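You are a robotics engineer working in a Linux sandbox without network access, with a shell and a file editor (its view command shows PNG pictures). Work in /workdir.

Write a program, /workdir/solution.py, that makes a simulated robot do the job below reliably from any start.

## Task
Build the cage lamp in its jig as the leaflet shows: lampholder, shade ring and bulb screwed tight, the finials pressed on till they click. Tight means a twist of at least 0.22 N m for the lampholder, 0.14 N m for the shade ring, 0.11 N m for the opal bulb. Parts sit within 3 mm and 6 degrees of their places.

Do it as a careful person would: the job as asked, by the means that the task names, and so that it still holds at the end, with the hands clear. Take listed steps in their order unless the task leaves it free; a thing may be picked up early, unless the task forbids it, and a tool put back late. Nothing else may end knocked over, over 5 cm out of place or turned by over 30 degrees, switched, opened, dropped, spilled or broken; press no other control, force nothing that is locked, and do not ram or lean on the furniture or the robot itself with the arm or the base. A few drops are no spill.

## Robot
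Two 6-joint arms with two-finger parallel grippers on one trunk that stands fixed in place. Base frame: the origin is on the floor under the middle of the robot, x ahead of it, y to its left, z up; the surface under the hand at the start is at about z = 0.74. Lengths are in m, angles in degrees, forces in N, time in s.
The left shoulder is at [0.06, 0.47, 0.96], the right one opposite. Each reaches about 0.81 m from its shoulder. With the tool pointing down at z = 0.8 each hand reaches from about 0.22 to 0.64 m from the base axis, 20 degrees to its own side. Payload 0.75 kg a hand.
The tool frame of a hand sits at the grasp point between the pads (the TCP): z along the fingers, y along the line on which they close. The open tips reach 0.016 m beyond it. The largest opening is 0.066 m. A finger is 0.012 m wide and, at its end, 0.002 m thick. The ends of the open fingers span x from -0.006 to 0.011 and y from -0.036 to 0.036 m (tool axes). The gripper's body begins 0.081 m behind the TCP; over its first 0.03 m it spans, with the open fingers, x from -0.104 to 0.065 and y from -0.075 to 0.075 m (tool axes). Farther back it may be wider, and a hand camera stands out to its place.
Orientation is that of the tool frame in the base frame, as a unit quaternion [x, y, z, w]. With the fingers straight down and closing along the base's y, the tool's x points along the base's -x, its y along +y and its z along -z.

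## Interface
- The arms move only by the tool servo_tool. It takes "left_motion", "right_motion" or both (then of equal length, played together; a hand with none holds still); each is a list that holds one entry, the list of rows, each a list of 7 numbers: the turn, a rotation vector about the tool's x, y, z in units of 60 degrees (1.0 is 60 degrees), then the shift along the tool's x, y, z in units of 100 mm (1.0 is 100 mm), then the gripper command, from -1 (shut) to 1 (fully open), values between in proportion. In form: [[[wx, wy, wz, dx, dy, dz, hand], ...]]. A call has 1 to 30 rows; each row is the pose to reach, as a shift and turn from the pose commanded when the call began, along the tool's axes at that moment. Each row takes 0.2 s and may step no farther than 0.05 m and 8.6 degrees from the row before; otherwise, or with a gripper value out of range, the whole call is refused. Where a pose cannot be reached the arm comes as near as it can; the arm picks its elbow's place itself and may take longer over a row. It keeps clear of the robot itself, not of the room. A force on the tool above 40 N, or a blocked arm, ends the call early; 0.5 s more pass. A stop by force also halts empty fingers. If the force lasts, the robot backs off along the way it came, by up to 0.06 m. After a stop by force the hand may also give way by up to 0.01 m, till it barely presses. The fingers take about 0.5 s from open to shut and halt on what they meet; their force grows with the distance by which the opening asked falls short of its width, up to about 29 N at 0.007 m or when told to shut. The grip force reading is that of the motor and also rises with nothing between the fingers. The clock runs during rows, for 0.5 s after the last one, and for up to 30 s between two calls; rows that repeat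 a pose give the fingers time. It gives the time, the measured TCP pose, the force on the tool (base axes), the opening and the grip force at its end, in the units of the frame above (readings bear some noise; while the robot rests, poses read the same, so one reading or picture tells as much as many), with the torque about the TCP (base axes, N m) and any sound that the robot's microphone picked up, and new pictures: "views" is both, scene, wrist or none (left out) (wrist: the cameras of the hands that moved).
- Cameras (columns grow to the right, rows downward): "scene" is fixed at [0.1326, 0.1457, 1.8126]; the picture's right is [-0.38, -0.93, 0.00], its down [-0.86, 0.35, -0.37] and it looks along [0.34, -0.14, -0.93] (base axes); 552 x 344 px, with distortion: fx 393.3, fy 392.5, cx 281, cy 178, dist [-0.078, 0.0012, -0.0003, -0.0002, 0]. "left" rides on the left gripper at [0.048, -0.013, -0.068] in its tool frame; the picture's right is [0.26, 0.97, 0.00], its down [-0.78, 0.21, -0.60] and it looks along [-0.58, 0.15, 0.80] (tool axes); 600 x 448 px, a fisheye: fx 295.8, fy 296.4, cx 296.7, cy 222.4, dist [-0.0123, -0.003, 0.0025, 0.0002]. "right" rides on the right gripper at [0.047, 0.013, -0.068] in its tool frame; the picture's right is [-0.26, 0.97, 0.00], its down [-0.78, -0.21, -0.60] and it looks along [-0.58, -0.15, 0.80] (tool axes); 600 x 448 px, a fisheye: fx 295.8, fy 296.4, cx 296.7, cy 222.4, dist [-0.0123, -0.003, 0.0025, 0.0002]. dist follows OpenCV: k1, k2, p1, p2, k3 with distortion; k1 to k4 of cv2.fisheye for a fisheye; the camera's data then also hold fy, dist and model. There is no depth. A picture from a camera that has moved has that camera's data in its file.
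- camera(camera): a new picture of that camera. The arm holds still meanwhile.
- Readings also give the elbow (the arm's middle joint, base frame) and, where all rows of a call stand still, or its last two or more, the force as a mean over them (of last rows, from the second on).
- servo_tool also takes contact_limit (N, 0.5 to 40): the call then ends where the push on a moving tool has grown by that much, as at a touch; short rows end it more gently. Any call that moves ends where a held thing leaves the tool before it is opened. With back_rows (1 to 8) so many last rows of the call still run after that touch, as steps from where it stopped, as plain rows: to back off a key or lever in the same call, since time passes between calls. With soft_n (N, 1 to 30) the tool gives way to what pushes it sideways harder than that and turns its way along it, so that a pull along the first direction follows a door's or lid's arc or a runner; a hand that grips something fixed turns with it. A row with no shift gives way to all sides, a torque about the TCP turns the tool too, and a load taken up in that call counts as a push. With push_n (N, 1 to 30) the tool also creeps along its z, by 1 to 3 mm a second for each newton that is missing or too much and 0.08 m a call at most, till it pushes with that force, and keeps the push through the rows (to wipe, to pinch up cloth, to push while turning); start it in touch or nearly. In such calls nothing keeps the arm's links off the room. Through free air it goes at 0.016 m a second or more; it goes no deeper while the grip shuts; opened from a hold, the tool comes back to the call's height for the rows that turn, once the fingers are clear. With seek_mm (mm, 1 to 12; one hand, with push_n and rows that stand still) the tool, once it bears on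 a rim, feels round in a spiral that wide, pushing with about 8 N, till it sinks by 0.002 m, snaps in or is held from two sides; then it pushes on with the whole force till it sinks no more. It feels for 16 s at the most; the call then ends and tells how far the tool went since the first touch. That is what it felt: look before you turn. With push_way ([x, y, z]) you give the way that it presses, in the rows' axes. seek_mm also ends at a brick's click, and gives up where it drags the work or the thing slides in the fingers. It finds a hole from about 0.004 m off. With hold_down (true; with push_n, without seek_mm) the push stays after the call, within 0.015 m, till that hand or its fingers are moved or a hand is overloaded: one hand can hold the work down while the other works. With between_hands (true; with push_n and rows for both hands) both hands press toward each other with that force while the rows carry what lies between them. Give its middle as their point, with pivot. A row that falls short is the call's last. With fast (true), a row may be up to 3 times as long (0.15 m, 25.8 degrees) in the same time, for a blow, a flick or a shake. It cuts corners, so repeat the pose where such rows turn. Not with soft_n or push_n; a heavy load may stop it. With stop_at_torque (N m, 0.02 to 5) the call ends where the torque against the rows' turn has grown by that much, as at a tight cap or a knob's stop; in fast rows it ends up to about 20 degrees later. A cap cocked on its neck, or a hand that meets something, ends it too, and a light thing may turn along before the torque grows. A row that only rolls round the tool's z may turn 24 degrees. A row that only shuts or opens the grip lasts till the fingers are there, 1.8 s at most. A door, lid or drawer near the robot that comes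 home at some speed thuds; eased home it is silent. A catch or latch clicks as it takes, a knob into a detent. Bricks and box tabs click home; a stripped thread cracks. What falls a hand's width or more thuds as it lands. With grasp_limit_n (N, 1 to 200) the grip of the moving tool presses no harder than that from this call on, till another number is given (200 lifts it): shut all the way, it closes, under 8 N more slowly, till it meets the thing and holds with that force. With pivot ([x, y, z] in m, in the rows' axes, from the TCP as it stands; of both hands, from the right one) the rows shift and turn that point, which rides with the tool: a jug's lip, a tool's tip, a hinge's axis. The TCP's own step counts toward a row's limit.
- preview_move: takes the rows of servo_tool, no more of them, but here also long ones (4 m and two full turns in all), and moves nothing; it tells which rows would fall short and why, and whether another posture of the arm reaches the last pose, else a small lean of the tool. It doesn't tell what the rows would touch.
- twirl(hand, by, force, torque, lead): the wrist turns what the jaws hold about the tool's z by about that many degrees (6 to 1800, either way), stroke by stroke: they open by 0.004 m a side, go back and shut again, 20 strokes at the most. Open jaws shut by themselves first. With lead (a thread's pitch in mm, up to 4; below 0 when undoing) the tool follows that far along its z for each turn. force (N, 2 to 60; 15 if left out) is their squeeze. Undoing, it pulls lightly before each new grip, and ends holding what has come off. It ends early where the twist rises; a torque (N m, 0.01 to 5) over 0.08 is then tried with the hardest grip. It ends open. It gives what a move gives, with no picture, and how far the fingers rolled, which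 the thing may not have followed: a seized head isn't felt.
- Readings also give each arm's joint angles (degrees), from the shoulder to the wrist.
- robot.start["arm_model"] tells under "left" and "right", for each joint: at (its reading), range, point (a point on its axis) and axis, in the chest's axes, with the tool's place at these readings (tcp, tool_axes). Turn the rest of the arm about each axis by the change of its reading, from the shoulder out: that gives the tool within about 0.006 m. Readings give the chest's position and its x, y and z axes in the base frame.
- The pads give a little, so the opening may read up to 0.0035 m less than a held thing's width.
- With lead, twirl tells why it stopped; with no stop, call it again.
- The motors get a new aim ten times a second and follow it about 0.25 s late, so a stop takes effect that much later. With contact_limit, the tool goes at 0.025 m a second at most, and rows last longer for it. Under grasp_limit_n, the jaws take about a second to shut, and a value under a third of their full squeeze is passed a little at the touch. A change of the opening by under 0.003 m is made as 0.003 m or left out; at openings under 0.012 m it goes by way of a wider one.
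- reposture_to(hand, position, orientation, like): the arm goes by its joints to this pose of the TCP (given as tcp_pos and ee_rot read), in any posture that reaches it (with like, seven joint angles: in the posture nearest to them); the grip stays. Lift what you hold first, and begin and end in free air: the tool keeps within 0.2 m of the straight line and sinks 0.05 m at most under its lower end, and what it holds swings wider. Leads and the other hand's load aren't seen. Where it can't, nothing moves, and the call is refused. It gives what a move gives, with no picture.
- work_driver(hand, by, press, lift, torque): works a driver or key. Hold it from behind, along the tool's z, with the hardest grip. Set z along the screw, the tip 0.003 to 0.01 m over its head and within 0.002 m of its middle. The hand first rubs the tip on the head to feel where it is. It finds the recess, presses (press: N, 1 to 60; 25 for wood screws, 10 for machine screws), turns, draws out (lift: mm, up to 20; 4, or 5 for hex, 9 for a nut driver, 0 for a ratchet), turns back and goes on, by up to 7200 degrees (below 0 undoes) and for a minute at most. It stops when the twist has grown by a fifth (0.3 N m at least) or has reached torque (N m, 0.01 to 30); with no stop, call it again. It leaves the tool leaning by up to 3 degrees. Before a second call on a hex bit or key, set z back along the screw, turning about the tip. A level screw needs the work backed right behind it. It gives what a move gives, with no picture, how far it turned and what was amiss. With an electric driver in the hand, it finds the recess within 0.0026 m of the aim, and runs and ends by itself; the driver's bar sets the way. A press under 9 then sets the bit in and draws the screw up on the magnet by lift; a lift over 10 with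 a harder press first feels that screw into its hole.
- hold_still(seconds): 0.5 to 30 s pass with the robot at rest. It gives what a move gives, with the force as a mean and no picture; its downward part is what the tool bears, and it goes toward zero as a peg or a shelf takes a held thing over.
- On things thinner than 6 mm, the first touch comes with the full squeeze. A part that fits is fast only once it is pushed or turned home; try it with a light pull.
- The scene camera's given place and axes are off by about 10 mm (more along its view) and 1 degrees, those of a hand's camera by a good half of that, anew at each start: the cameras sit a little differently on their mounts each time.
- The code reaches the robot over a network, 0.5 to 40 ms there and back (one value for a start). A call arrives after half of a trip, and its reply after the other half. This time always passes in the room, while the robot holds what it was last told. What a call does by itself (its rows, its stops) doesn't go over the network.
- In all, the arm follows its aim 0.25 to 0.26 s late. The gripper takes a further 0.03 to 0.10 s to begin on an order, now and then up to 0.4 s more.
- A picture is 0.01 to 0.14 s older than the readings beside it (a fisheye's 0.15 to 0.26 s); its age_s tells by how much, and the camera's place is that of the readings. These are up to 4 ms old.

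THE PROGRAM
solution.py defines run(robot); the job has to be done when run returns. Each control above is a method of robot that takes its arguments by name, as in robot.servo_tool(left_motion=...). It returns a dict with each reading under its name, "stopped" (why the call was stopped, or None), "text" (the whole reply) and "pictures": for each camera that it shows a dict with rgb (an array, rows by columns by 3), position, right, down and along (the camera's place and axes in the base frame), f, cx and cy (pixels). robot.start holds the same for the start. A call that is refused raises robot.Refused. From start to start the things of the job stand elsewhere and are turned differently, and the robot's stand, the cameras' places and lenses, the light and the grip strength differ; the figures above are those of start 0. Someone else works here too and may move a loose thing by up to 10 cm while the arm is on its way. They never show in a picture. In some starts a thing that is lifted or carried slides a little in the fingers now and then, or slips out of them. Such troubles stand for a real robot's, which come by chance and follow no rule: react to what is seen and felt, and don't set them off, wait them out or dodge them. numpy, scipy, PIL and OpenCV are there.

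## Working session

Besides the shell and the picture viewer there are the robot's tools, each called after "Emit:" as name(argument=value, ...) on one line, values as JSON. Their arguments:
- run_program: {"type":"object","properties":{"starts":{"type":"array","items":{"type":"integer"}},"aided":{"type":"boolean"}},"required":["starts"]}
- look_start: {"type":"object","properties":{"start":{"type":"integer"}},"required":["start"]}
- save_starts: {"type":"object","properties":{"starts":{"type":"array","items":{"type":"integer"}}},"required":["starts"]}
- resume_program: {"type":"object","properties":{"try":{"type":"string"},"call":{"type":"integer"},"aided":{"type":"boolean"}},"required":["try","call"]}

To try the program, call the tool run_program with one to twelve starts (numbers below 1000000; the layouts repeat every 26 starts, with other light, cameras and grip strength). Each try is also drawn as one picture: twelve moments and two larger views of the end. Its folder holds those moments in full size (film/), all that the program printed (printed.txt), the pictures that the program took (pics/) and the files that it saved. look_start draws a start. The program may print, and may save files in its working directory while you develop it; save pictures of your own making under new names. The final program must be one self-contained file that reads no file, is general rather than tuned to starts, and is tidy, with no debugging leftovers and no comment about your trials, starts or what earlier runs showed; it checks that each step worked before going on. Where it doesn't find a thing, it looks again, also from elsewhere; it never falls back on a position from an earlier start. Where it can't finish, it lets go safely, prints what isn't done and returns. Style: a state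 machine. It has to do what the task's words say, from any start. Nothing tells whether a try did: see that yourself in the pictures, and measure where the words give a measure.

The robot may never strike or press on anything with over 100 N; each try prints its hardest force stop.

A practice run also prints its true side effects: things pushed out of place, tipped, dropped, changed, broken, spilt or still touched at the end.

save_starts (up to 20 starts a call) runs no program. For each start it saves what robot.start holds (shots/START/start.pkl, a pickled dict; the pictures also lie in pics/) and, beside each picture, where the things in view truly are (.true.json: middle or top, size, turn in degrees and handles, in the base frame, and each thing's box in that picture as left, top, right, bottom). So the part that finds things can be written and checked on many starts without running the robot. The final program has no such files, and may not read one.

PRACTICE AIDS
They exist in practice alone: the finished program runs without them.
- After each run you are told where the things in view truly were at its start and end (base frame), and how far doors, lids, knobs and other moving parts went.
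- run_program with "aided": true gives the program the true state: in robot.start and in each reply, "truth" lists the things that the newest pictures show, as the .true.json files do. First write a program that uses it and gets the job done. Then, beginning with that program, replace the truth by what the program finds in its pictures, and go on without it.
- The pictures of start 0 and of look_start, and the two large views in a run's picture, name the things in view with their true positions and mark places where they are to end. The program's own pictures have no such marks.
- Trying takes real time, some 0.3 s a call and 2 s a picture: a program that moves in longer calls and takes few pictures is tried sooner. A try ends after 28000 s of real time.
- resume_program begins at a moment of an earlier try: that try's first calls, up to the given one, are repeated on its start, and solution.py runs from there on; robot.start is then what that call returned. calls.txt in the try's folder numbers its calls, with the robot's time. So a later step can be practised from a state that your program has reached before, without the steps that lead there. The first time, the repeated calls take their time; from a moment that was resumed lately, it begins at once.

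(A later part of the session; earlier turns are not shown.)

```bash
cd /workdir; cat src/j_cell.py
```

```text
# -------------------------------------------------------------------- cell

# Poses of a hand over the table: x, distance to its own side, z, and inward yaw and lean.
SURVEY = [(0.44, 0.42, 1.06, -5, -8), (0.42, 0.52, 1.04, 80, 10), (0.5, 0.39, 1.04, 50, -20), (0.46, 0.24, 1.07, 20, 0),
          (0.42, 0.25, 1.04, -25, -25), (0.38, 0.10, 1.04, -70, -12), (0.29, 0.14, 1.04, 5, -5), (0.42, 0.06, 1.03, 45, 25)]
PARK = (0.27, 0.42, 1.07, 20, 0)
STEM = ("cord grip", "hub", "lampholder", "shade ring", "bulb")


def posture(side, x, y, z, yaw, lean):
    s = SIDES[side]
    return backward(side, pose([x, -s * y, z], tool_axes(s * rad(yaw), rad(lean))))


class Cell:
    """The robot and what it knows of the things on the table."""

    def __init__(self, robot):
        self.robot, self.things, self.heard = robot, [], ""
        self.floor, self.sway = 0.96, np.eye(4)
        self.arms = [Arm(self, side) for side in SIDES]
        for arm in self.arms:
            arm.read(robot.start)
            arm.linkage.mount = inverse(told_pose(robot.start, arm.side)) @ told_camera(robot.start["pictures"][arm.side])

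    def call(self, name, **arguments):
        reply = getattr(self.robot, name)(**arguments)
        for arm in self.arms:
            arm.read(reply)
        self.heard += reply["text"]
        return reply

    def look(self, arm):
        return View(arm, self.robot.camera(camera=arm.side)["pictures"][arm.side])

    def named(self, name):
        return [thing for thing in self.things if thing.name == name]

    @property
    def jig(self):
        return self.named("jig")[0]

    @property
    def fitted(self):
        return self.named("jig") + [thing for thing in self.things if thing.seat]

    @property
    def holder(self):
        return next((arm for arm in self.arms if arm.load), None)

    def spheres(self, without=()):
        return np.vstack([BODY] + [thing.spheres() for thing in self.things if thing not in without])

    def lift_for(self, thing):
        """How far a thing has to rise to come free."""
        for seat in seats_for(thing.name, self.fitted):
            off = apply(inverse(seat.place), thing.place[:3, 3])
            if norm(off[:2]) < 0.015:
                return max(seat.entry + HOVER - off[2], 0.003)
        return LIFT

    def free_spots(self, radius):
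        """Clear places on the table that both hands reach, best first."""
        spots = apply(self.jig.place, np.stack(np.meshgrid(np.arange(-0.19, 0.12, 0.02), np.arange(-0.3, 0.4, 0.02), 0), -1).reshape(-1, 3))
        room = cKDTree(self.spheres()[:, :2]).query(spots[:, :2])[0] - radius
        reach = np.max([norm(spots[:, :2] - shoulder(side)[:2], axis=1) for side in SIDES], 0)
        costs = np.maximum(reach, 0.58) - np.minimum(room, 0.07) - 0.7 * np.minimum(norm(spots - self.jig.place[:3, 3], axis=1), 0.2)
        return [pose(spots[k]) for k in np.argsort(costs) if room[k] > 0.03 and spots[k, 0] > SLAB[0] + 0.1]

    def path_to(self, arm, goal, margin=0.022):
        without = [own.load for own in self.arms]
        return route(arm, goal, Obstacles(np.vstack([self.spheres(without), arm.other.spheres()]), self.floor), margin)

    def go(self, arm, goal, then=()):
        """Takes an arm to a posture. The other arm makes room for that and for the postures to follow."""
        other, idle = arm.other, posture(arm.other.side, *PARK)
        movable = not other.load and travel(other.q, idle) > 0.03
        crowded = Obstacles(other.spheres(), 0).gaps(arm.spheres(np.array([goal, *then]))).min() < 0.02
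        path = None if crowded and movable else self.path_to(arm, goal)
        if path is None and movable:
            self.go_alone(other, idle)
        self.go_alone(arm, goal, path)

    def go_alone(self, arm, goal, path=None):
        for margin in (0.022, 0.008, 0.002):
            path = self.path_to(arm, goal, margin) if path is None else path
        if path is None:
            arm.troubles.append(goal)
            raise Setback(f"no path was found for the {arm.side} arm")
        arm.follow(path, 0.035 if arm.load else 0.045)
        arm.arrive(goal)

    def lay_down(self, arm):
        """Lowers the load to the table just as it hangs in the fingers, and lets it go."""
        thing, clutter = arm.load, Obstacles(self.spheres([arm.load]), 0)
        drop = (arm.spheres() @ [0, 0, 1, -1]).min() - TABLE
        for spot, yaw in product(self.free_spots(0.03)[::3], SIXTHS):
            tool = shifted(turned(arm.tool, yaw * UP, thing.middle), np.r_[spot[:2, 3] - thing.middle[:2], -drop])
            postures = arm.linkage.joints(np.array([raised(tool, 0.02), tool, arm.before(tool)]))
            if arm.strain(postures).max() < 2 and clutter.gaps(arm.spheres(postures)).min() > 0.015:
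                self.go(arm, postures[0])
                arm.slide(tool)
                return arm.let_go(arm.held)
        raise Setback(f"there is no room to put the {thing.name} down")

    def watch(self, arm, points, spared=NOTHING, **wishes):
        """Views of the points by an empty hand that keeps clear of the spared spheres: one, or none."""
        screens = np.vstack([self.spheres(), arm.other.spheres(loaded=False)])
        for _, goal in viewpoints(arm, points, Obstacles(np.vstack([screens, spared])), screens, **wishes)[:4]:
            with suppress(Stopped):
                if travel(goal, arm.q) < 0.001:
                    if arm.opening < OPEN:
                        arm.move_fingers(OPEN)
                    return [self.look(arm)]
                path = self.path_to(arm, goal)
                if path is not None:
                    arm.opening = OPEN
                    self.go_alone(arm, goal, path)
                    return [self.look(arm)]
        return []

    def measure(self, guesses, views, drift=0.001, landmarks=()):
        return Fit(guesses, views, lambda thing: self.spheres([thing]), drift, landmarks)

    def move_lamp(self, move):
        self.sway = move @ self.sway
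        for thing in self.fitted[1:]:
            thing.place = move @ thing.place

    def gauge(self, ways, views):
        """Measures things, each within its ways, against the jig and the lamp's stem, which may sway a little."""
        self.move_lamp(inverse(self.sway))
        jig, stem = self.jig, [thing for thing in self.fitted if thing.name in STEM]
        guesses = [Guess([thing], ways[thing]) for thing in ways] + [Guess([jig])]
        if stem:
            guesses.append(Guess(stem, np.hstack([swings(stem[0], jig.middle, np.eye(3), (0.4, 0.4, 1)), freedom(0.0003)])))
        fit = self.measure(guesses, views, 0.0016, [jig] + stem)
        self.move_lamp(guesses[-1].move)
        return fit

    def pins_for(self, carry):
        """The ribs whose pins take the carried part."""
        return self.named("rib") if carry.thing.name == "hoop" else [carry.seat.base] * (carry.thing.name == "finial")

    def gauge_load(self, carry, views, doubt):
        """Measures how a part sits in the fingers, and where the pins stand that take it."""
        arm, thing, ribs = carry.arm, carry.thing, self.pins_for(carry)
        fit = self.gauge({thing: doubt * arm.slack(), **{rib: seated(rib) for rib in ribs}}, views)
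        if fit.support[thing] < LIKELY:
            raise Setback(f"the {thing.name} is not seen in the hand")
        for rib in ribs:
            rib.place = fit.places[rib]
        arm.take(thing, inverse(arm.tool) @ fit.places[thing])
        if thing.name == "hoop":
            carry.aim_at_pins(ribs)

    def perch(self, thing, seat_place, rims, views):
        """Puts a part where the views show it best: on its seat, or caught on a rim over it. Returns the support."""
        found = []
        for height in (0, *rims):
            thing.place = seat_place @ pose(height * UP)
            fit = self.gauge({thing: seated(thing)}, views)
            found.append((fit.support[thing], fit.places[thing]))
        support, thing.place = max(found, key=lambda fit: fit[0])
        return support

    def chart(self, views, near=None):
        """A chart of the whole table, or of its part near a point."""
        corners = apply(self.jig.place, oblong(-0.25, 0.33, -0.66, 0.66, 0))[:, :2]
        low, high = corners.min(0), corners.max(0)
        return Chart(views, low, high) if near is None else Chart(views, *(np.clip(near[:2], low, high) + [[-0.2], [0.2]]))

    def candidates(self, name, chart, levels, most, ways):
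        """Poses for a kind of thing that is not placed yet, each with its support, best first."""
        spheres, stands = self.spheres(), self.named("racks") + [self.jig]
        taken, under = cKDTree(self.spheres(stands)[:, :2]), cKDTree(np.vstack([t.spheres()[:, :2] for t in stands]))

        def allowed(point):
            on_stand = under.query(point[:2])[0] < (0.008 if point[2] < TABLE + 0.005 else 0.006 + shape_of(name).radius / 2)
            return taken.query(point[:2])[0] > 0.008 and on_stand == (point[2] > TABLE + 0.005)

        found = [max((try_guess(name, guess, ways, chart.views, spheres) for guess in group), key=lambda fit: fit[0])
                 for group in chart.guesses(name, levels, most, allowed)]
        return sorted(found, key=lambda fit: -fit[0] * (0.85 + 0.15 * fit[1][2, 2]))

    def adopt(self, name, found, count=1, least=SURE):
        """Adds things at the best of the found poses that are sure enough and apart."""
        for support, place in found:
            thing = Thing(name, place)
            if (support > least and len(self.named(name)) < count
                    and all(norm(thing.middle - like.middle) > 0.014 for like in self.named(name))):
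                self.things.append(thing)

    def look_round(self, point):
        """Views of the table about a point, from above and from several sides."""
        points = np.r_[point[:2], TABLE + 0.02] + np.vstack([ring(0.04, 0, 6), ring(0.1, 0, 12)])
        spared = balls(-120, 120, -120, 120, 0, 100, 50) + np.r_[point[:2], TABLE, 0]
        arm, views = min(self.arms, key=lambda arm: norm(shoulder(arm.side) - point)), []
        for _ in range(3):
            views += self.watch(arm, points, spared, far=0.24, dip=rad(55), beside=views)
        return views

    def find_more(self, name, views, near=None):
        """Looks for one more thing of a kind: near a point, or all over the table and then closer
        at doubtful places. Tells whether it was found."""
        count = len(self.named(name)) + 1
        found = self.candidates(name, self.chart(views, near), [0, 0.012, 0.024], 6, resting(name, 0.004)) if views else []
        self.adopt(name, found, count)
        doubtful = [place[:3, 3] for _, place in found[:2] if near is None]
        return len(self.named(name)) == count or any(self.find_more(name, self.look_round(spot), spot) for spot in doubtful)

    def scan(self, rise=0.0):
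        """Views of the whole table from both hands."""
        left, right = self.arms
        views = []
        for arm, stops in ((right, SURVEY[::-1]), (left, SURVEY)):
            for x, y, z, yaw, lean in stops:
                goal = posture(arm.side, x, y, z + rise, yaw, lean)
                if Obstacles(self.spheres()).gaps(arm.spheres(goal)).min() > 0.02:
                    self.go(arm, goal)
                    views.append(self.look(arm))
        return views

    def take_stock(self, views):
        """Calibrates the arms on views of the whole table, and finds the jig, the racks, the leaflet and the parts."""
        calibrate(views, 0.002, 20)
        calibrate(views, 0.0015, 6)
        self.adopt("jig", sorted((try_guess("jig", guess, freedom(0.004, spin=1.5), views, NOTHING)
                                  for guess in Chart(views, (0.25, -0.4), (0.7, 0.7)).jig_guesses()), key=lambda fit: -fit[0]))
        if not self.things:
            raise Setback("the jig was not found")
        jig, racks = self.jig, Thing("racks", self.jig.place)
        calibrate(views, 0.00125, 3, [apply(jig.place, corners.reshape(-1, 3) / 1000) for corners in RAISED])
        racks.place = self.measure([Guess([racks], freedom(0.002, spin=0.7))], views).places[racks]
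        jig.place = try_guess("jig", racks.place, freedom(0.001), views, NOTHING)[1]
        self.things.append(racks)
        chart, home = self.chart(views), racks.place
        self.adopt("leaflet", self.candidates("leaflet", chart, [0], 2, freedom(0.012, 1, 2)), least=0)
        self.adopt("rib", [try_guess("rib", home @ t, freedom(0.002, 1, 2, 0.001), views, self.spheres()) for t in RIB_HOMES], 6, LIKELY)
        self.adopt("cord grip", [try_guess("cord grip", home @ GRIP_HOME, freedom(0.002, 1, 5), views, self.spheres())], 1, LIKELY)
        self.adopt("bulb", [try_guess("bulb", home @ BULB_HOME, freedom(0.002, 2, lift=0.002), views, self.spheres())])
        for name, height in (("hub", 0), ("hoop", 0.012), ("collar", 0), ("shade ring", 0.024), ("sleeve", 0), ("bulb", 0),
                             ("lampholder", 0.024), ("finial", 0)):
            if not self.named(name):
                self.adopt(name, self.candidates(name, chart, [height], 2 + 4 * KIT[name] // 3, resting(name, 0.004)), KIT[name])
        self.floor = TABLE
        for name in (KIT - Counter(thing.name for thing in self.things)).elements():
            self.find_more(name, views)
```

```bash
cd /workdir; cat src/k_job.py; cat mock.py exp/pm.sh exp/t_dbg.py
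```

```text
# ------------------------------------------------------------ state machine

class Job:
    """Each state is a method that does one piece of the work and returns the next state."""

    PATIENCE = 8

    def __init__(self, robot, cell=None):
        self.cell = cell or Cell(robot)
        self.carries, self.tidied, self.setbacks = [], [], Counter()
        self.wanted, self.turner, self.lost = next(iter(ASSEMBLY)), None, False

    def run(self, state):
        while state:
            state = self.step(state)

    def step(self, state):
        try:
            return state()
        except (Setback, self.cell.robot.Refused) as setback:
            print(f"{state.__name__}: {setback}")
            self.setbacks[len(self.cell.fitted)] += 1
            self.lost = isinstance(setback, Lost)
            return self.recover if self.failures < self.PATIENCE + 3 else self.finish

    @property
    def failures(self):
        """How often the present step has gone wrong."""
        return self.setbacks[len(self.cell.fitted)]

    @property
    def carry(self):
        return self.carries[0]

    def survey(self):
        """Looks over the table."""
        cell = self.cell
        for arm in cell.arms:
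            arm.take_aim()
        cell.take_stock(cell.scan(0.01 * self.failures))
        return self.tidy

    def tidy(self):
        """Moves parts away from the jig that the growing lamp would put out of reach."""
        cell, order = self.cell, list(ASSEMBLY)
        lamp = finished_lamp(cell.jig)
        for thing in cell.things:
            if (thing.name in order[order.index(self.wanted) + 1:] and not thing.seat and thing not in self.tidied
                    and norm((thing.middle - cell.jig.middle)[:2]) < 0.19):
                self.tidied.append(thing)
                earlier = order[:order.index(thing.name)]
                gone = [thing] + [other for other in cell.things if other.name in earlier]
                obstacles = Obstacles(np.vstack([cell.spheres(gone)] + [part.spheres() for part in lamp if part.name in earlier]))
                if min(thing.grips.costs_at(arm, thing.place, LIFT, obstacles).min() for arm in cell.arms) > 1.8:
                    self.carries = next(Carrier(cell, [thing]).aside(), [])
                    if self.carries:
                        return self.fetch
        return self.choose

    def choose(self):
        """Picks the leaflet's next step and plans its carries."""
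        cell, self.carries, self.turner = self.cell, [], None
        if self.failures >= self.PATIENCE:
            return self.finish
        for self.wanted in ASSEMBLY:
            seats = seats_for(self.wanted, cell.fitted)
            if seats:
                loose = [thing for thing in cell.named(self.wanted) if not thing.seat]
                if not loose:
                    return self.search_table
                self.carries = Carrier(cell, loose).plan(seats[0])
                if not self.carries:
                    raise Setback(f"no way was found to carry the {self.wanted}")
                return self.fetch
        return self.finish

    def fetch(self):
        """Brings the hand in front of the thing and looks whether it is still there."""
        cell, carry = self.cell, self.carry
        arm, thing, tool = carry.arm, carry.thing, carry.thing.place @ carry.hold
        arm.opening = opening_for(carry.width)
        cell.go(arm, arm.joints(arm.before(tool)), arm.joints([tool, raised(tool, cell.lift_for(thing))]))
        if arm.other.load:
            ways = arm.other.slack() * (1 + min(self.failures, 2) / 2)
            fit = cell.measure([Guess([thing], ways)], [cell.look(arm), cell.look(arm.other)], 0.0016)
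        else:
            fit = cell.measure([Guess([thing], resting(thing.name, 0.002))], [cell.look(arm)])
        if fit.support[thing] < LIKELY:
            raise Lost(f"the {thing.name} is not where it was")
        thing.place = shifted(fit.places[thing], fit.drifts[0])
        return self.grasp

    def grasp(self):
        """Closes the fingers on the thing and lifts it, or takes it over from the other hand."""
        cell, carry = self.cell, self.carry
        arm, thing, place, giver = carry.arm, carry.thing, carry.thing.place, carry.arm.other
        if giver.load:
            giver.grip = inverse(giver.tool) @ place
        arm.settle(place @ carry.hold, thing.middle)
        arm.move_fingers(0)
        cell.heard = ""
        if not max(carry.width - 0.005, 0.002) < arm.width < carry.width + 0.003:
            raise Lost(f"the fingers missed the {thing.name}")
        off, lift = inverse(place @ carry.hold) @ arm.tool, cell.lift_for(thing)
        arm.take(thing, inverse(carry.hold @ pose(off[:3, 3] * [1, 0, 1], rot(1, rotvec(off[:3, :3])[1]))))
        if giver.load:
            giver.let_go(giver.held)
        else:
            arm.slide(raised(arm.tool, lift))
        return self.bring

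    def bring(self):
        """Carries the thing to a point over its seat, or to where the other hand takes it."""
        cell, carry, arm = self.cell, self.carry, self.carry.arm
        if len(self.carries) > 1:
            cell.go(arm, arm.joints(carry.tool(0)))
            self.carries.pop(0)
            return self.fetch
        cell.go(arm, arm.joints(carry.tool(carry.seat.entry + HOVER)), arm.joints([carry.tool(0), arm.before(carry.tool(0))]))
        return self.align if carry.seat.base else self.set_down

    def set_down(self):
        """Leaves the thing on the table."""
        carry = self.carry
        carry.arm.slide(carry.tool(-0.003), 0.008)
        carry.arm.let_go(carry.width)
        carry.thing.place = carry.goal
        return self.tidy

    def align(self):
        """Measures the held part against the lamp, from its own hand and from the other one."""
        cell, carry, arm = self.cell, self.carry, self.carry.arm
        spared = arm.spheres(arm.joints([carry.tool(0), arm.before(carry.tool(0))]), OPEN).reshape(-1, 4)
        views = [cell.look(arm)]
        for _ in range(1 + (self.failures > 0)):
            views += cell.watch(arm.other, carry.landmarks(cell.pins_for(carry)), spared, beside=views)
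        cell.gauge_load(carry, views, 1 + min(self.failures, 3) / 2)
        return self.probe if carry.thing.name in LIGHT else self.insert

    def insert(self):
        """Lowers a firmly held part past each rim on its way and onto its seat, by feel."""
        carry, name = self.carry, self.carry.thing.name
        for rim in carry.seat.rims:
            for attempt in range(6):
                if not carry.past(rim):
                    carry.try_rim(rim, attempt, self.failures)
            if not carry.past(rim):
                raise Setback(f"the {name} did not go in")
        if not carry.sink_to(THREADS[name].travel if name in THREADS else 0):
            raise Setback(f"the {name} did not go all the way down")
        return self.screw if name in THREADS else self.release

    def probe(self):
        """Lowers a part that may swing in the fingers onto its seat, and looks after each go where it is."""
        cell, carry, name, rim = self.cell, self.carry, self.carry.thing.name, self.carry.seat.entry
        entered = False
        for attempt in range(5):
            if not entered:
                carry.try_rim(rim, attempt, self.failures)
            if carry.past(rim):
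                carry.ease_down(0.013 if entered else 0.009)
            cell.gauge_load(carry, [cell.look(arm) for arm in cell.arms], 1.3)
            entered = carry.past(rim) and carry.offset < 0.004
            if entered and (name == "finial" or carry.height < 0.003):
                return self.press if name == "finial" else self.release
        raise Setback(f"the {name} did not go in")

    def press(self):
        """Presses the finial down, harder each time, until it clicks."""
        for force in (8, 15, 22, 28, 33):
            if "click" in self.cell.heard:
                break
            with suppress(Stopped):
                self.carry.arm.press(force)
        if "click" not in self.cell.heard:
            raise Setback("the finial did not click")
        return self.release

    def screw(self):
        """Leaves the part on its thread and takes the best grip for turning."""
        cell, carry = self.cell, self.carry
        self.turner = turner = Turner(cell, carry.thing, carry.seat, self.turner.turns if self.turner else 0.0)
        if carry.arm.load:
            carry.arm.let_go(carry.width)
        carry.thing.place, arm = turner.place, turner.arm
        arm.opening = opening_for(turner.width)
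        cell.go(arm, arm.joints(arm.before(turner.tool(0))), arm.joints(turner.sweep(0, turner.steps)))
        arm.slide(turner.tool(0))
        return self.tighten

    def tighten(self):
        """Gives the part one more stroke; it has to get tight after about the turns that its thread has."""
        carry, turner, thing = self.carry, self.turner, self.carry.thing
        if not turner.stroke():
            if turner.turns > turner.thread.turns + 3:
                raise Lost(f"the {thing.name} does not get tight")
            return self.tighten
        if turner.turns < turner.thread.turns - 1.5:
            raise Setback(f"the {thing.name} jams on its thread")
        thing.seat, thing.place = carry.seat, carry.seat.place
        self.carries = []
        turner.arm.let_go(turner.width)
        return self.choose

    def release(self):
        """Leaves the part on its seat."""
        self.carry.arm.let_go(self.carry.width)
        return self.verify

    def verify(self):
        """Looks whether the part sits on its seat; if it seems not to, looks again from elsewhere."""
        cell, carry, thing = self.cell, self.carry, self.carry.thing
        views = [cell.look(arm) for arm in cell.arms]
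        for arm in (*cell.arms, None):
            if cell.perch(thing, carry.goal, carry.seat.rims, views) > LIKELY and carry.height < 0.004:
                thing.seat, thing.place = carry.seat, thing.place if thing.name in LIGHT else carry.seat.place
                return self.choose
            if arm:
                views = views[-2:] + cell.watch(arm, carry.landmarks(), beside=views[-1:])
        raise Lost(f"the {thing.name} is not on its seat")

    def recover(self):
        """Frees the hands from whatever they met, and goes on with what they still hold."""
        cell = self.cell
        if not self.carries:
            return self.choose if cell.things else self.survey
        for arm in cell.arms:
            if arm.emptied:
                arm.load, self.lost = None, True
        carry, arm = self.carry, (self.turner or self.carry).arm
        if not arm.load and norm(arm.tool[:3, 3] - carry.thing.middle) < carry.thing.shape.radius + 0.02:
            arm.troubles.append(arm.q)
            arm.let_go(carry.width)
        if not cell.holder:
            return self.search if self.lost else self.screw if self.turner else self.choose
        if carry.at_seat:
            cell.holder.slide(raised(cell.holder.tool, cell.lift_for(carry.thing)), 0.01)
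        return self.replan if self.failures > 1 else self.bring if arm.load else self.fetch

    def replan(self):
        """Finds another way with the held part: to its seat, or to the table, from where it is taken anew."""
        cell, arm, name = self.cell, self.cell.holder, self.carry.thing.name
        arm.troubles.append(arm.q)
        carrier = Carrier(cell, [arm.load])
        onward = name == self.wanted and self.failures < self.PATIENCE and (self.failures % 3 or name in PEGS)
        plan = onward and carrier.plan(seats_for(name, cell.fitted)[0]) or next(carrier.aside(), None)
        if plan:
            self.carries = plan
            return self.bring
        cell.lay_down(arm)
        return self.search

    def search(self):
        """Looks for a lost part: on the lamp if it was there, and on the table around its last place."""
        cell, carry, thing = self.cell, self.carry, self.carry.thing
        point = thing.middle
        if carry.at_seat:
            views = [view for arm in cell.arms for view in cell.watch(arm, carry.landmarks())]
            if cell.perch(thing, carry.goal, carry.seat.rims, views) > SURE:
                return self.choose
        cell.things.remove(thing)
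        self.carries = []
        cell.find_more(thing.name, cell.look_round(point), point)
        return self.tidy

    def search_table(self):
        """Looks all over the table for the part that is wanted next."""
        if not self.cell.find_more(self.wanted, self.cell.scan(0.04 + 0.01 * self.failures)):
            raise Setback(f"no {self.wanted} was found")
        return self.choose

    def finish(self):
        """Clears the hands and tells what is not done."""
        cell = self.cell
        for arm in cell.arms:
            with suppress(Setback, cell.robot.Refused):
                if arm.load:
                    cell.lay_down(arm)
                cell.go(arm, posture(arm.side, *PARK))
        undone = KIT - Counter(thing.name for thing in cell.fitted)
        print("Not fitted: " + ", ".join(f"{count} x {name}" for name, count in undone.items()) if undone else "The lamp is built.")


def run(robot):
    job = Job(robot)
    job.run(job.survey)
from dev import *
import traceback
class Robot:
    """kinematic stand-in: the arms follow their aims exactly"""
    def __init__(s):
        s.t=0; s.calls=0; s.pics=0; s.cmd={k:forward(k,posture(k,*PARK)) for k in SIDES}; s.w={k:.066 for k in SIDES}; s.job=None
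        s.start=s.reply(); s.start['pictures']={k:s.pic(k) for k in SIDES}
    def mount(s,k):
        g=SIDES[k]; return pose([.048,.013*g,-.068],Rotation.from_matrix(np.array([[-.26*g,.97,0],[-.78,-.21*g,-.6],[-.58,-.15*g,.8]]).T).as_matrix())
    def now(s,k):
        q=backward(k,s.cmd[k]); 
        if s.job: a=[a for a in s.job.cell.arms if a.side==k][0]; q=2*q-a.led(q)
        return forward(k,q)
    def pic(s,k):
        c=s.now(k)@s.mount(k)
        return dict(position=c[:3,3],right=c[:3,0],down=c[:3,1],along=c[:3,2],f=295.8,fy=296.4,cx=296.7,cy=222.4,dist=[-.0123,-.003,.0025,.0002],rgb=np.zeros((448,600,3),np.uint8))
    def reply(s):
        r=dict(stopped=None,text='click',time_s=s.t); s.calls+=1
        for k in SIDES:
            t=s.now(k); r.update({k+'_tcp_pos':t[:3,3],k+'_ee_rot':Rotation.from_matrix(t[:3,:3]).as_quat(),k+'_width':s.w[k],k+'_ft_force':[0,0,0],k+'_torque':[0,0,0]})
        return r
    def camera(s,camera): s.pics+=1; return dict(pictures={camera:s.pic(camera)})
    def reposture_to(s,hand,position,orientation,like): s.cmd[hand]=pose(position,Rotation.from_quat(orientation).as_matrix()); s.t+=.8; return s.reply()
    def servo_tool(s,**k):
        for side in SIDES:
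            if side+'_motion' in k:
                rows=np.array(k[side+'_motion'][0]); assert len(rows)<=30 and np.isfinite(rows).all(); r=rows[-1]
                s.cmd[side]=s.cmd[side]@pose(r[3:6]*.1,turn(r[:3]*rad(60))); s.t+=.2*len(rows)+.5
                w=(r[6]+1)/2*.066
                if 'stop_at_torque' in k: s.job.turner.twist=9; s.job.turner.turns=4
                s.w[side]=w if w>0 else (s.w[side] if s.shut.get(side) else s.job.carry.width-.001); s.shut[side]=w==0
        return s.reply()
    shut={}
    class Refused(Exception): pass
class FakeFit:
    def __init__(s,guesses,views):
        s.places={t:t.place for g in guesses for t in g.things}; s.support={t:.8 for t in s.places}; s.drifts=np.zeros((len(views),3))
Cell.measure=lambda s,g,v,*a:FakeFit(g,v)
import dev
_route=dev.route; STATS=[]
def _r(arm,goal,ob,margin=0.022):
    t=time.time(); p=_route(arm,goal,ob,margin)
    STATS.append((time.time()-t,margin,-1 if p is None else len(p),0 if p is None else travel(np.vstack([arm.q,p])[1:],np.vstack([arm.q,p])[:-1]).sum()/max(.05,travel(arm.q,goal)))); return p
dev.route=_r
def mock(n,verbose=True,hook=None):
    r=Robot(); job=Job(r); r.job=job; c=job.cell
    c.things=[Thing(a,b) for a,b in pickle.load(open('/workdir/shots/%d/found.pkl'%n,'rb'))]; c.floor=TABLE
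    for a,e in zip(c.arms,pickle.load(open('/workdir/shots/%d/errors.pkl'%n,'rb'))): a.linkage.errors=e
    for a in c.arms: a.read(r.reply()); a.take_aim()
    state=job.tidy; t0=time.time(); line=''
    while state:
        t1=time.time(); name=state.__name__
        try: state=state()
        except Setback as e:
            print(n,'SETBACK in',name,e); break
        if verbose and name in('choose','tidy') and state==job.fetch:
            def d(k):
                a=k.thing.place@k.hold; b=k.goal@k.hold
                return '%s%.1f(%d>%d)'%(k.arm.side[0],k.cost,np.degrees(np.arccos(-.99999*a[2,2])),np.degrees(np.arccos(-.99999*b[2,2])))
            line+=' %s:%s%s'%(job.carry.thing.name[:4],'+'.join(d(k) for k in job.carries),'' if job.carries[-1].seat.base else '*')
        if hook: hook(job,name)
        if time.time()-t1>4: line+=' [%s %.0fs]'%(name,time.time()-t1)
    print(n,c.jig.place[:2,3],'cpu %.0f sim %.0f calls %d pics %d'%(time.time()-t0,r.t,r.calls,r.pics),line,flush=True)
    print('   routes %d, %.0fs, slow:'%(len(STATS),sum(s[0] for s in STATS)),' '.join('%.0fs/%g/%d/%.1f'%s for s in STATS if s[0]>1.5 or s[2]<0)); STATS.clear()
    return job
if __name__=='__main__':
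    for n in sys.argv[1:]: mock(int(n))
#!/bin/bash
# mock on many layouts, two at a time
cd /workdir; export OMP_NUM_THREADS=1; mkdir -p v/mock; for n in "$@"; do echo $n; done | xargs -P 2 -I{} sh -c 'timeout 900 python mock.py {} > v/mock/{}.txt 2>&1'; for n in "$@"; do cat v/mock/$n.txt; done
import sys; sys.path.insert(0,'/workdir')
from mock import *
def cellof(n,upto=7,ribs=0):
    r=Robot(); job=Job(r); r.job=job; c=job.cell
    c.things=[Thing(a,b) for a,b in pickle.load(open('/workdir/shots/%d/found.pkl'%n,'rb'))]; c.floor=TABLE
    for a,e in zip(c.arms,pickle.load(open('/workdir/shots/%d/errors.pkl'%n,'rb'))): a.linkage.errors=e
    for name in list(ASSEMBLY)[:upto]+['rib']*ribs:
        t=[t for t in c.named(name) if not t.seat][0]; s=seats_for(name,c.fitted)[0]; t.seat=s; t.place=s.place
    return c
def say(p): return '+'.join('%s%.1f(%d>%d)'%(k.arm.side[0],k.cost,np.degrees(np.arccos(-.99999*(k.thing.place@k.hold)[2,2])),np.degrees(np.arccos(-.99999*(k.goal@k.hold)[2,2]))) for k in p)
if __name__=='__main__':
    for n in (14,17):
      for k in range(6):
        c=cellof(n,7,k); C=Carrier(c,[t for t in c.named('rib') if not t.seat]); seat=seats_for('rib',c.fitted)[0]; L=C.leave_costs(seat); t0=time.time()
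        print(n,k,'leave',{a.side:(round(v.min(),1),int((v<3).sum())) for a,v in L.items()},'take',[round(v.min(),1) for v in C.takes.values() if np.isfinite(v.min())],say(C.direct(C.takes,seat,L)),'|',say(C.by_hand(C.takes,seat,L)),'%.1fs'%(time.time()-t0))
    for n,name,upto in ((6,'hub',2),(21,'bulb',6)):
        c=cellof(n,upto); C=Carrier(c,c.named(name)); seat=seats_for(name,c.fitted)[0]; L=C.leave_costs(seat)
        print(n,name,c.named(name)[0].place,'leave',{a.side:round(v.min(),1) for a,v in L.items()},'take',[round(v.min(),1) for v in C.takes.values()],[np.degrees(a.linkage.errors[:6]) for a in c.arms])
```

```bash
cd /workdir; cat mkdev.sh mk.sh exp/rec.py; cat src/c_shapes.py
```

```text
#!/bin/bash
# mkdev.sh 'cfg json' [extra files] -> solution.py with the recorder
cd /workdir; echo "${1:-{\}}" > cfg.json; shift; ./mk.sh src/[a-y]_*.py "$@" exp/rec.py; python -m py_compile solution.py
#!/bin/bash
# mk.sh files... -> solution.py
cd /workdir; python - "$@" <<'P'
import sys
open('solution.py','w').write('\n\n'.join(open(f).read().rstrip('\n')+'\n' for f in sys.argv[1:]))
P
# ---- dev recorder (not part of the final program)
import re as _re, pickle as _pk, os as _os, glob as _gl, json as _js, time as _tm, traceback as _tb
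np.set_printoptions(linewidth=200, suppress=True, precision=2)
_R = dict(state='', n=0, last=0, t=0.0, robot=None, job=None, reply=None, fits=0, index=[], log=None, truth=None)
class _Pickler(_pk.Pickler):
    def persistent_id(s, o):
        if isinstance(o, type) and globals().get(o.__name__) is o: return ('c', o.__name__)
        if o is _R['robot'] and o is not None: return ('r',)
class _Unpickler(_pk.Unpickler):
    def persistent_load(s, p): return globals()[p[1]] if p[0] == 'c' else _R['robot']
def _dump(o, f):
    with open(f, 'wb') as h: _Pickler(h, 4).dump(o)
def _load(f):
    with open(f, 'rb') as h: return _Unpickler(h).load()
View.__getstate__ = lambda s: {k: v for k, v in s.__dict__.items() if k not in ('rgb', 'free', 'tint')}
def _vset(s, d): s.__dict__.update(d); s.rgb = np.asarray(s.picture['rgb'], np.float32)
View.__setstate__ = _vset
def _log(*a):
    if _R['log']: print(*a, file=_R['log'], flush=True)
def _f(v, k=1, d=1): return '[' + ' '.join('%.*f' % (d, x * k) for x in np.ravel(v)) + ']'
def _rel(job, arm):
    if not job.carries: return ''
    c = job.carry
    if c.arm is not arm: return ''
    try:
        t = (inverse(c.goal) @ arm.load.place) if arm.load else inverse(c.thing.place @ c.hold) @ arm.tool
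        if arm.load: return 'seat' + _f(arm.load.place[:3, 3] - c.goal[:3, 3], 1e3) + _f(np.degrees(c.goal[:3, :3] @ rotvec(t[:3, :3])))
        return 'hold' + _f(t[:3, 3], 1e3) + _f(np.degrees(rotvec(t[:3, :3])))
    except Exception as e: return repr(e)
class _Robot:
    def __init__(s, r): s.r = r; s.start = r.start; s.Refused = r.Refused
    def __getattr__(s, name):
        f = getattr(s.r, name)
        def call(**k):
            r = f(**k); _R['n'] += 1
            if 'time_s' in r: _R.update(last=_R['n'], t=r['time_s'], reply=r)
            if r.get('truth'): _R['truth'] = r['truth']
            _R['pending'] = (name, k, r)
            if name == 'camera': _log('  %d camera %s' % (_R['n'], k.get('camera')))
            return r
        return call
_call0 = Cell.call
def _call(s, name, **k):
    r = _call0(s, name, **k)
    sides = [a for a in s.arms if a.side + '_motion' in k or k.get('hand') == a.side]
    extra = ' '.join(l for l in r['text'].splitlines() if not l.startswith(('left_', 'right_', 'chest', 'time')))
    for a in sides or s.arms:
        _log('  %d %.1fs %s %s%s %s %s w%.1f F%s T%s %s %s' % (_R['n'], r['time_s'], name[:5], a.side[0], len(k[a.side + '_motion'][0]) if a.side + '_motion' in k else '',
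             ''.join('%s=%s ' % (x, y) for x, y in k.items() if x not in ('left_motion', 'right_motion', 'hand', 'position', 'orientation', 'like')), _rel(_R['job'], a), a.width * 1e3, _f(a.force, 1, 0), _f(a.torque, 1, 2), r['stopped'] or '', _re.sub(r"\w+ joints allow a turn[^]]*]", "", extra)[:300]))
    job = _R['job']
    if job.carries and job.carry.thing.name in _R['cfg'].get('extra', ()) and _R['state'] in ('insert', 'press', 'probe') and name == 'servo_tool':
        arms = [job.carry.arm.other] + [job.carry.arm] * (job.carry.thing.name == 'hoop')
        _dump(dict(cell=s, carry=job.carry, views=[s.look(a) for a in arms]), 'fit/%04d_x.pkl' % _R['last'])
    return r
Cell.call = _call
_measure0 = Cell.measure
def _measure(s, guesses, views, *a, **k):
    fit = _measure0(s, guesses, views, *a, **k); _R['fits'] += 1
    name = 'fit/%04d_%d_%s.pkl' % (_R['n'], _R['fits'], guesses[0].things[0].name.replace(' ', ''))
    if len(views) < 8: _dump(dict(cell=s, guesses=[(t, g.ways) for g in guesses for t in g.things], groups=guesses, views=views, places=[fit.places[t] for g in guesses for t in g.things], drifts=fit.drifts, truth=_R['truth']), name)
    _log('  FIT', name[4:-4], len(views), ' | '.join(' '.join('%s %.2f/%d' % (t.name, fit.support[t], fit.seen[t]) for t in g.things) + (' d%s%s' % (_f(fit.places[g.things[0]][:3, 3] - g.things[0].place[:3, 3], 1e3), _f(np.degrees(rotvec(g.move[:3, :3])))) if g.ways.size else '')
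         for g in guesses), 'drift', _f(fit.drifts, 1e3))
    return fit
Cell.measure = _measure
_SKIPPED = ('lampholder', 'sleeve', 'shade ring', 'bulb')
for _n in _SKIPPED: SHAPES['x' + _n] = SHAPES[_n]
def _probe(cell):
    open('/workdir/probe.pkl', 'w').close(); out = []; chance = np.random.default_rng(0)
    while len(out) < 260:
        arm = cell.arms[len(out) % 2]; g = SIDES[arm.side]
        a = pose([.40, -g * chance.uniform(-.2, .3), chance.choice([.76, .8, .9, 1.0, 1.1, 1.2])], tool_axes(chance.uniform(-np.pi, np.pi), chance.uniform(-.7, .9)))
        b = shifted(a, [-.36, 0, 0]); q = backward(arm.side, np.array([between(a, b, x) for x in np.linspace(0, 1, 6)]))
        if not np.isfinite(arm.strain(q)).all() or np.ptp(q, axis=0).max() > 1.5: continue
        o = inverse(forward(arm.side, arm.aim))
        rows = [np.r_[rotvec((o @ t)[:3, :3]) / rad(60), (o @ t)[:3, 3] / .1, 1].tolist() for t in [between(a, b, x) for x in np.linspace(0, 1, 25)]]
        try: text = cell.robot.r.preview_move(**{arm.side + '_motion': [rows]})['text']
        except Exception as e: text = repr(e)
        out.append((arm.side, a, b, text))
    _pk.dump(out, open('/workdir/probe.pkl', 'wb'))
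_step0 = Job.step
def _step(s, state):
    what = s.carry.thing.name if s.carries else ''
    name = 'ck/%04d_%02d_%s.pkl' % (_R['last'], len(_R['index']) % 100, state.__name__)
    _dump((s, state.__name__), name)
    r = _R['reply']; _R['index'].append((_os.path.abspath(name), state.__name__, _R['last'], _R['t'], np.r_[r['left_tcp_pos'], r['right_tcp_pos'], r['left_width'], r['right_width']]))
    _pk.dump(_R['index'], open('ck/index.pkl', 'wb'))
    _log('%s %s (call %d, %.0fs, cpu %.0f) wall %s' % (state.__name__.upper(), what, _R['last'], _R['t'], _tm.process_time(), _os.popen('date +%T').read().strip())); _R['state'] = state.__name__
    if _R['cfg'].get('skip') and state.__name__ == 'choose' and len(s.cell.fitted) == 4:
        for n in _SKIPPED:
            for t in s.cell.named(n): t.name = 'x' + n
            seat = seats_for(n, s.cell.fitted)[0]; t = Thing(n, seat.place); t.seat = seat
            if n == 'lampholder':
                for a in s.cell.arms: s.cell.go_alone(a, posture(a.side, *PARK))
            s.cell.things.append(t)
    if state.__name__ == 'tidy' and _R['cfg'].get('probe') and not _os.path.exists('/workdir/probe.pkl'): _probe(s.cell)
    stop = _R['cfg'].get('stop')
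    if stop and state.__name__ == stop[0] and (len(stop) < 2 or what == stop[1]) and (len(stop) < 3 or sum(t.name == what and t.seat is not None for t in s.cell.things) >= stop[2]): return None
    nxt = _step0(s, state)
    if state.__name__ in ('choose', 'tidy') and s.carries and nxt and nxt.__name__ == 'fetch':
        _log('  PLAN', ' + '.join('%s %s cost %.1f lean %d>%d' % (k.thing.name, k.arm.side, k.cost, np.degrees(np.arccos(-.99999*(k.thing.place @ k.hold)[2, 2])), np.degrees(np.arccos(-.99999*(k.goal @ k.hold)[2, 2]))) for k in s.carries))
    return nxt
Job.step = _step
_learn0 = Arm.arrive
def _learn(s, goal):
    with open('learn.pkl', 'ab') as h: _pk.dump((s.side, s.load.name if s.load else '', goal, s.q, s.middle, _R['n']), h)
    _learn0(s, goal)
Arm.arrive = _learn
_stock0 = Cell.take_stock
def _stock(s, views, *a, **k):
    _dump(dict(cell=s, views=views), 'survey%d.pkl' % _R['n']); _stock0(s, views, *a, **k)
    _log('  STOCK', ' '.join('%s%s' % (t.name, _f(t.middle, 1e3, 0)) for t in s.things))
Cell.take_stock = _stock
_setback0 = Setback.__init__
def _setback(s, *a): _setback0(s, *a); _log('  SETBACK', *a)
Setback.__init__ = _setback
def run(robot):
    for d in ('ck', 'fit'): _os.makedirs(d, exist_ok=True)
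    r = _R['robot'] = _Robot(robot); _R['log'] = open('log.txt', 'w'); _R['reply'] = st = robot.start
    _R['cfg'] = cfg = _js.load(open('/workdir/cfg.json'))
    if cfg.get('skip'): globals()['STEM'] = ('cord grip', 'hub')
    try:
        if st['time_s'] > 0.5:
            now = np.r_[st['left_tcp_pos'], st['right_tcp_pos'], st['left_width'], st['right_width']]
            rows = [row for f in sorted(_gl.glob('/workdir/runs/*/ck/index.pkl')) if cfg.get('try', '') in f for row in _pk.load(open(f, 'rb')) if row[1] in cfg.get('state', row[1])]
            row = min(rows, key=lambda row: round(norm(row[4] - now) * 1e3 + abs(row[3] - st['time_s']) * 0.1, 2))
            print('resume', row[0], row[3], st['time_s'], norm(row[4] - now)); _R.update(n=row[2], last=row[2], t=st['time_s'])
            job, state = _load(row[0]); _R['job'] = job
            for a in job.cell.arms: a.read(st)
            for k, v in Job(None, job.cell).__dict__.items(): job.__dict__.setdefault(k, v)
            job.run(getattr(job, cfg.get('enter', state)))
        else:
            job = _R['job'] = Job(r); job.run(job.survey)
    except Exception:
        _log(_tb.format_exc()); print(_tb.format_exc()[-700:])
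    print('ended at call', _R['n'], 'time %.0f' % _R['t'], 'fitted', sum(t.seat is not None for t in _R['job'].cell.things))
# ------------------------------------------------------------------ shapes
# Shapes are given in millimetres, as stacks of rings that run counter-clockwise.

BEAD = 0.0025
DARK, PLAIN, BRIGHT = -1, 0, 1
SIXTHS = rad(60) * np.arange(6)


def ring(radius, z, sides=48):
    return polar(radius, np.arange(sides) * 2 * np.pi / sides, z)


def hexagon(flats, z):
    return ring(flats / np.sqrt(3), z, 6)


def oblong(x0, x1, y0, y1, z):
    return np.array([[x1, y0, z], [x1, y1, z], [x0, y1, z], [x0, y0, z]], float)


def lathe(*profile):
    return np.array([ring(radius, z) for radius, z in profile])


def box(x0, x1, y0, y1, z0, z1):
    return np.array([oblong(x0, x1, y0, y1, z) for z in (z0, z1)])


def bar(path, across, width, depth):
    """A bar along a flat path: its width lies across the path's plane, its depth in it."""
    path, across = np.array(path, float), np.array(across, float)
    ways = unit(np.diff(path, axis=0))
    ways = np.vstack([ways[:1], unit(ways[1:] + ways[:-1]) / norm(ways[1:] + ways[:-1], axis=1)[:, None] * 2,
                      ways[-1:]])
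    section = oblong(-depth / 2, depth / 2, -width / 2, width / 2, 0)
    return path[:, None] + section[:, :1] * np.cross(across, ways)[:, None] + section[:, 1:2] * across


def six_round(rings):
    return [rings @ rot(2, angle).T for angle in SIXTHS]


class Shape:
    """The edges and the skin of a thing. Solids and marks (outlines on a level face) come
    with their tone against what is around them."""

    def __init__(self, solids, marks=(), spacing=2.0):
        self.spacing, self.rows, skin = spacing, [], []
        for rings, tone in solids:
            ends = [np.broadcast_to(r.mean(0), r.shape)[None] for r in (rings[0], rings[-1])]
            a = np.concatenate([ends[0], rings, ends[1]])
            b = np.roll(a, -1, 1)
            faces = unit(np.cross(b[1:] - a[:-1], a[1:] - b[:-1]))
            self.add(a[1:-1], b[1:-1], faces[:-1], faces[1:], tone)
            self.add(a[1:-2], a[2:-1], np.roll(faces, 1, 1)[1:-1], faces[1:-1], tone)
            for i, k in np.ndindex(faces.shape[:2]):
                corners = np.array([[a[i, k], b[i, k]], [a[i + 1, k], b[i + 1, k]]])
                u, v = (self.shares(norm(np.diff(corners, axis=n), axis=-1).max(), 2 * spacing) for n in (0, 1))
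                skin.append(np.einsum("ia,jb,abc->ijc", np.c_[1 - u, u], np.c_[1 - v, v], corners).reshape(-1, 3)
                            - 2 * faces[i, k])
        for outline, tone in marks:
            after = np.roll(outline, -1, 0)
            facing = np.broadcast_to(unit(np.cross(outline, after).sum(0)), outline.shape)
            self.add(outline, after, facing, facing, tone, np.cross(after - outline, facing))
        rows = np.concatenate(self.rows)
        self.points, self.ways, self.outward = rows[:, :3] / 1000, rows[:, 3:6], rows[:, 6:9]
        self.faces, self.tones = rows[:, 9:15].reshape(-1, 2, 3), rows[:, 15]
        self.marked = rows[:, 16] > 0
        self.sharp = (self.faces[:, 0] * self.faces[:, 1]).sum(1) < 0.8
        skin = np.concatenate(skin)
        self.beads = skin[np.unique(np.round(skin / (1.6 * spacing)), axis=0, return_index=True)[1]] / 1000
        self.bead = BEAD * max(1, spacing / 2.5)
        coarse = self.beads[np.unique(np.round(self.beads / 0.009), axis=0, return_index=True)[1]]
        self.coarse = np.c_[coarse, np.full(len(coarse), 0.004)]
        self.middle = (self.points.min(0) + self.points.max(0)) / 2
        self.radius = norm(self.points - self.middle, axis=1).max()

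    @staticmethod
    def shares(length, spacing):
        count = max(1, round(length / spacing))
        return (np.arange(count) + 0.5) / count

    def add(self, starts, ends, one, other, tone, outward=None):
        marked = outward is not None
        columns = (starts, ends, one, other, outward if marked else one + other)
        for a, b, m, n, out in zip(*(np.reshape(c, (-1, 3)) for c in columns)):
            shares = self.shares(norm(b - a), self.spacing)[:, None]
            rest = np.r_[unit(b - a), unit(out), m, n, tone, marked]
            self.rows.append(np.hstack([a + shares * (b - a), np.tile(rest, (len(shares), 1))]))


def balls(x0, x1, y0, y1, z0, z1, radius):
    """Spheres that fill a box, as rows of centre and radius in metres."""
    lines = [np.linspace(a + 0.7 * radius, b - 0.7 * radius, int(np.ceil((b - a) / (1.4 * radius))))
             if b - a > 2 * radius else [(a + b) / 2] for a, b in ((x0, x1), (y0, y1), (z0, z1))]
    centres = np.stack(np.meshgrid(*lines), -1).reshape(-1, 3)
    return np.c_[centres, np.full(len(centres), radius)] / 1000


def finger_balls():
    rows, z = [], 15.0
    while z > -75:
        x0, x1, y0, y1 = (np.interp(-z, [-16, 0, 40, 55], column) for column in
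                          ([-2, -7, -26, -33], [8, 13, 24, 27], [0, 0, 2, 3], [2.5, 8, 27, 29]))
        radius = max((y1 - y0) / 2, 1.5)
        rows.append(balls(x0, x1, y0, y1, z, z, radius))
        z -= 1.3 * radius
    return np.vstack(rows)


FINGER = finger_balls()
PALM = np.vstack([balls(-38, 20, -80, 80, -103, -75, 15), balls(-35, 25, -28, 28, -140, -100, 30),
                  balls(-104, -45, -38, 38, -152, -97, 25), balls(28, 70, -30, 30, -108, -62, 17),
                  balls(-35, 35, -35, 35, -245, -130, 42)])
SLAB = np.array([0.177, 0.837])  # The top front edge of what the arms stand on, as x and z.
BODY = np.array([np.r_[shoulder(side) - drop * UP, radius] for side in SIDES
                 for drop, radius in ((0.1, 0.075), (0.19, 0.1))])


def fingers(opening):
    finger = FINGER + [0, opening / 2, 0, 0]
    return np.vstack([finger, finger * [1, -1, 1, 1]])


def hand_balls(opening):
    return np.vstack([fingers(opening), PALM])


def placed(t, spheres):
    return np.c_[apply(t, spheres[:, :3]), spheres[:, 3]]


RIB_PATH = np.array([(x, 0, z) for x, z in ((0, 4.4), (0, 26.3), (31.8, 46.3), (59.9, 118.8), (35.7, 154.9), (35.7, 166.3))])
DOME = [(27.3 * np.cos(a), 76.3 + 27.3 * np.sin(a)) for a in rad(np.arange(0, 81, 16))]
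SLANT = pose((0, 0, 4), rot(1, rad(30)))

SHAPES = {
    "jig": lambda: Shape(
        [(box(-54.8, 54.8, -54.8, 54.8, 0, 11.8), PLAIN), (lathe((21, 11.8), (21, 33)), PLAIN)],
        [(hexagon(22.6, 33), DARK)] + [(ring(4, 12, 12) + [x, y, 0], PLAIN) for x in (-42, 42) for y in (-42, 42)]),
    "racks": lambda: Shape(
        [(box(75, 135, -415, -165, 0, 24), PLAIN), (box(-5, 45, 140, 440, 0, 24), PLAIN),
         (box(-160, 30, -321, -309, 0, 12), PLAIN), (box(-160, 30, -391, -379, 0, 12), PLAIN)], spacing=2.5),
    "leaflet": lambda: Shape([(apply(SLANT, box(0, 4, -210, 210, 0, 301)), BRIGHT)], spacing=6),
    "cord grip": lambda: Shape(
        [(np.array([hexagon(21.6, 0.1), hexagon(21.6, 30)]), DARK), (np.array([hexagon(13.7, 30), hexagon(13.7, 85)]), DARK),
         (lathe((4.3, 85), (4.3, 97.9)), DARK)], spacing=1.5),
    "collar": lambda: Shape([(lathe((19, 0.1), (26.8, 5), (26.8, 16)), DARK)], [(ring(8.3, 16, 24), DARK)]),
    "hub": lambda: Shape(
        [(lathe((52, 0), (52, 26)), DARK), (lathe((15, 26), (15, 40)), PLAIN)],
        [(hexagon(14.3, 40), DARK)] + [(slot @ rot(2, rad(30)).T, DARK) for slot in six_round(oblong(35, 45, -2.6, 2.6, 26))]),
    "lampholder": lambda: Shape(
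        [(lathe((19.1, 0.3), (19.1, 56)), PLAIN)],
        [(ring(13.4, 56, 32), DARK), (ring(5.3, 0.3, 24)[::-1], DARK)]),
    "sleeve": lambda: Shape([(lathe((22, 0.3), (22, 49.2)), DARK)], [(ring(19.7, 49.2), DARK)]),
    "shade ring": lambda: Shape([(lathe((26.9, 0.3), (26.9, 11.4)), DARK)], [(ring(19.4, 11.4), PLAIN)]),
    "bulb": lambda: Shape([(lathe((12.7, 0), (12.7, 25)), PLAIN), (lathe((14.3, 25), (17.2, 40), (25.6, 66), *DOME), BRIGHT)]),
    "rib": lambda: Shape(
        [(bar(RIB_PATH, (0, 1, 0), 4, 5.2), DARK), (box(-5.4, 10.8, -5.2, 5.2, 0, 4.4), DARK),
         (box(-4.7, 4.7, -1.8, 1.8, -21.4, 0), DARK), (box(28.4, 43, -2, 2, 166.3, 170.7), DARK),
         (lathe((1.7, 170.7), (1.7, 180), (0.3, 184.5))[:, ::4] + [35.7, 0, 0], PLAIN)], spacing=1.5),
    "hoop": lambda: Shape(
        [(part, DARK) for part in six_round(bar(polar(76.3, np.linspace(0.11, rad(60) - 0.11, 8), 2.5), UP, 4.4, 9.3))
         + six_round(box(66, 86.8, -8.2, 8.2, 0.3, 4.7))],
        [(eye, DARK) for eye in six_round(oblong(71.2, 81.6, -2.7, 2.7, 4.7))]),
    "finial": lambda: Shape([(lathe((7.4, 0), (7.4, 9.5), (6.4, 14), (3, 16.2))[:, ::2], PLAIN)], spacing=1.2),
}
```

```bash
cd /workdir; time exp/pm.sh 0 17
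```

```text
The lamp is built.
0 [ 0.47 -0.04] cpu 81 sim 874 calls 323 pics 129  fini:l1.2(12>12)* [tidy 5s] cord:r0.4(11>12) coll:r0.4(12>12) hub:r2.1(44>44) lamp:r0.2(24>24) slee:r0.7(24>24) shad:r0.6(24>24) bulb:r1.6(34>48) rib:l3.1(51>53) rib:l2.9(45>56)+r0.0(48>47) rib:l1.0(42>41) [fetch 15s] rib:l2.6(41>39)+r0.0(14>12) rib:l3.3(53>44)+r0.0(42>41) rib:l3.0(41>44)+r0.0(38>36) hoop:r0.6(12>12) fini:r0.9(30>30) fini:r0.8(12>12) fini:l1.2(24>24) fini:l2.0(40>40) fini:l1.3(40>40) fini:l2.9(40>40)
   routes 89, 28s, slow: 5s/0.022/-1/0.0 5s/0.022/-1/0.0 5s/0.008/3/1.2 2s/0.022/3/1.5
The lamp is built.
17 [0.47 0.05] cpu 81 sim 806 calls 297 pics 122  [tidy 5s] cord:r1.9(29>30) coll:l0.4(12>12) hub:r1.0(36>36) lamp:r1.4(44>44) slee:l0.7(30>30) shad:r1.9(36>36) bulb:r1.5(22>56) rib:l3.9(52>53) rib:l2.1(37>40) rib:l1.7(55>54) rib:l2.7(41>44) rib:l1.0(45>44) [bring 4s] rib:l3.0(33>32)+r0.0(46>44) hoop:r2.4(36>36) [bring 6s] fini:l1.3(40>40) fini:l1.4(40>40) fini:l1.0(24>24) fini:l0.9(24>24) fini:l1.0(24>24) fini:l2.7(44>44) [bring 7s]
   routes 81, 29s, slow: 4s/0.022/3/1.3 6s/0.022/2/1.3 5s/0.022/-1/0.0 3s/0.022/3/1.8
real	1m22.041s
user	2m39.583s
sys	0m0.435s
```

```bash
cd /workdir; ./mkdev.sh '{"skip":1,"extra":["hoop","finial"]}'
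```

```text
(no output)
```

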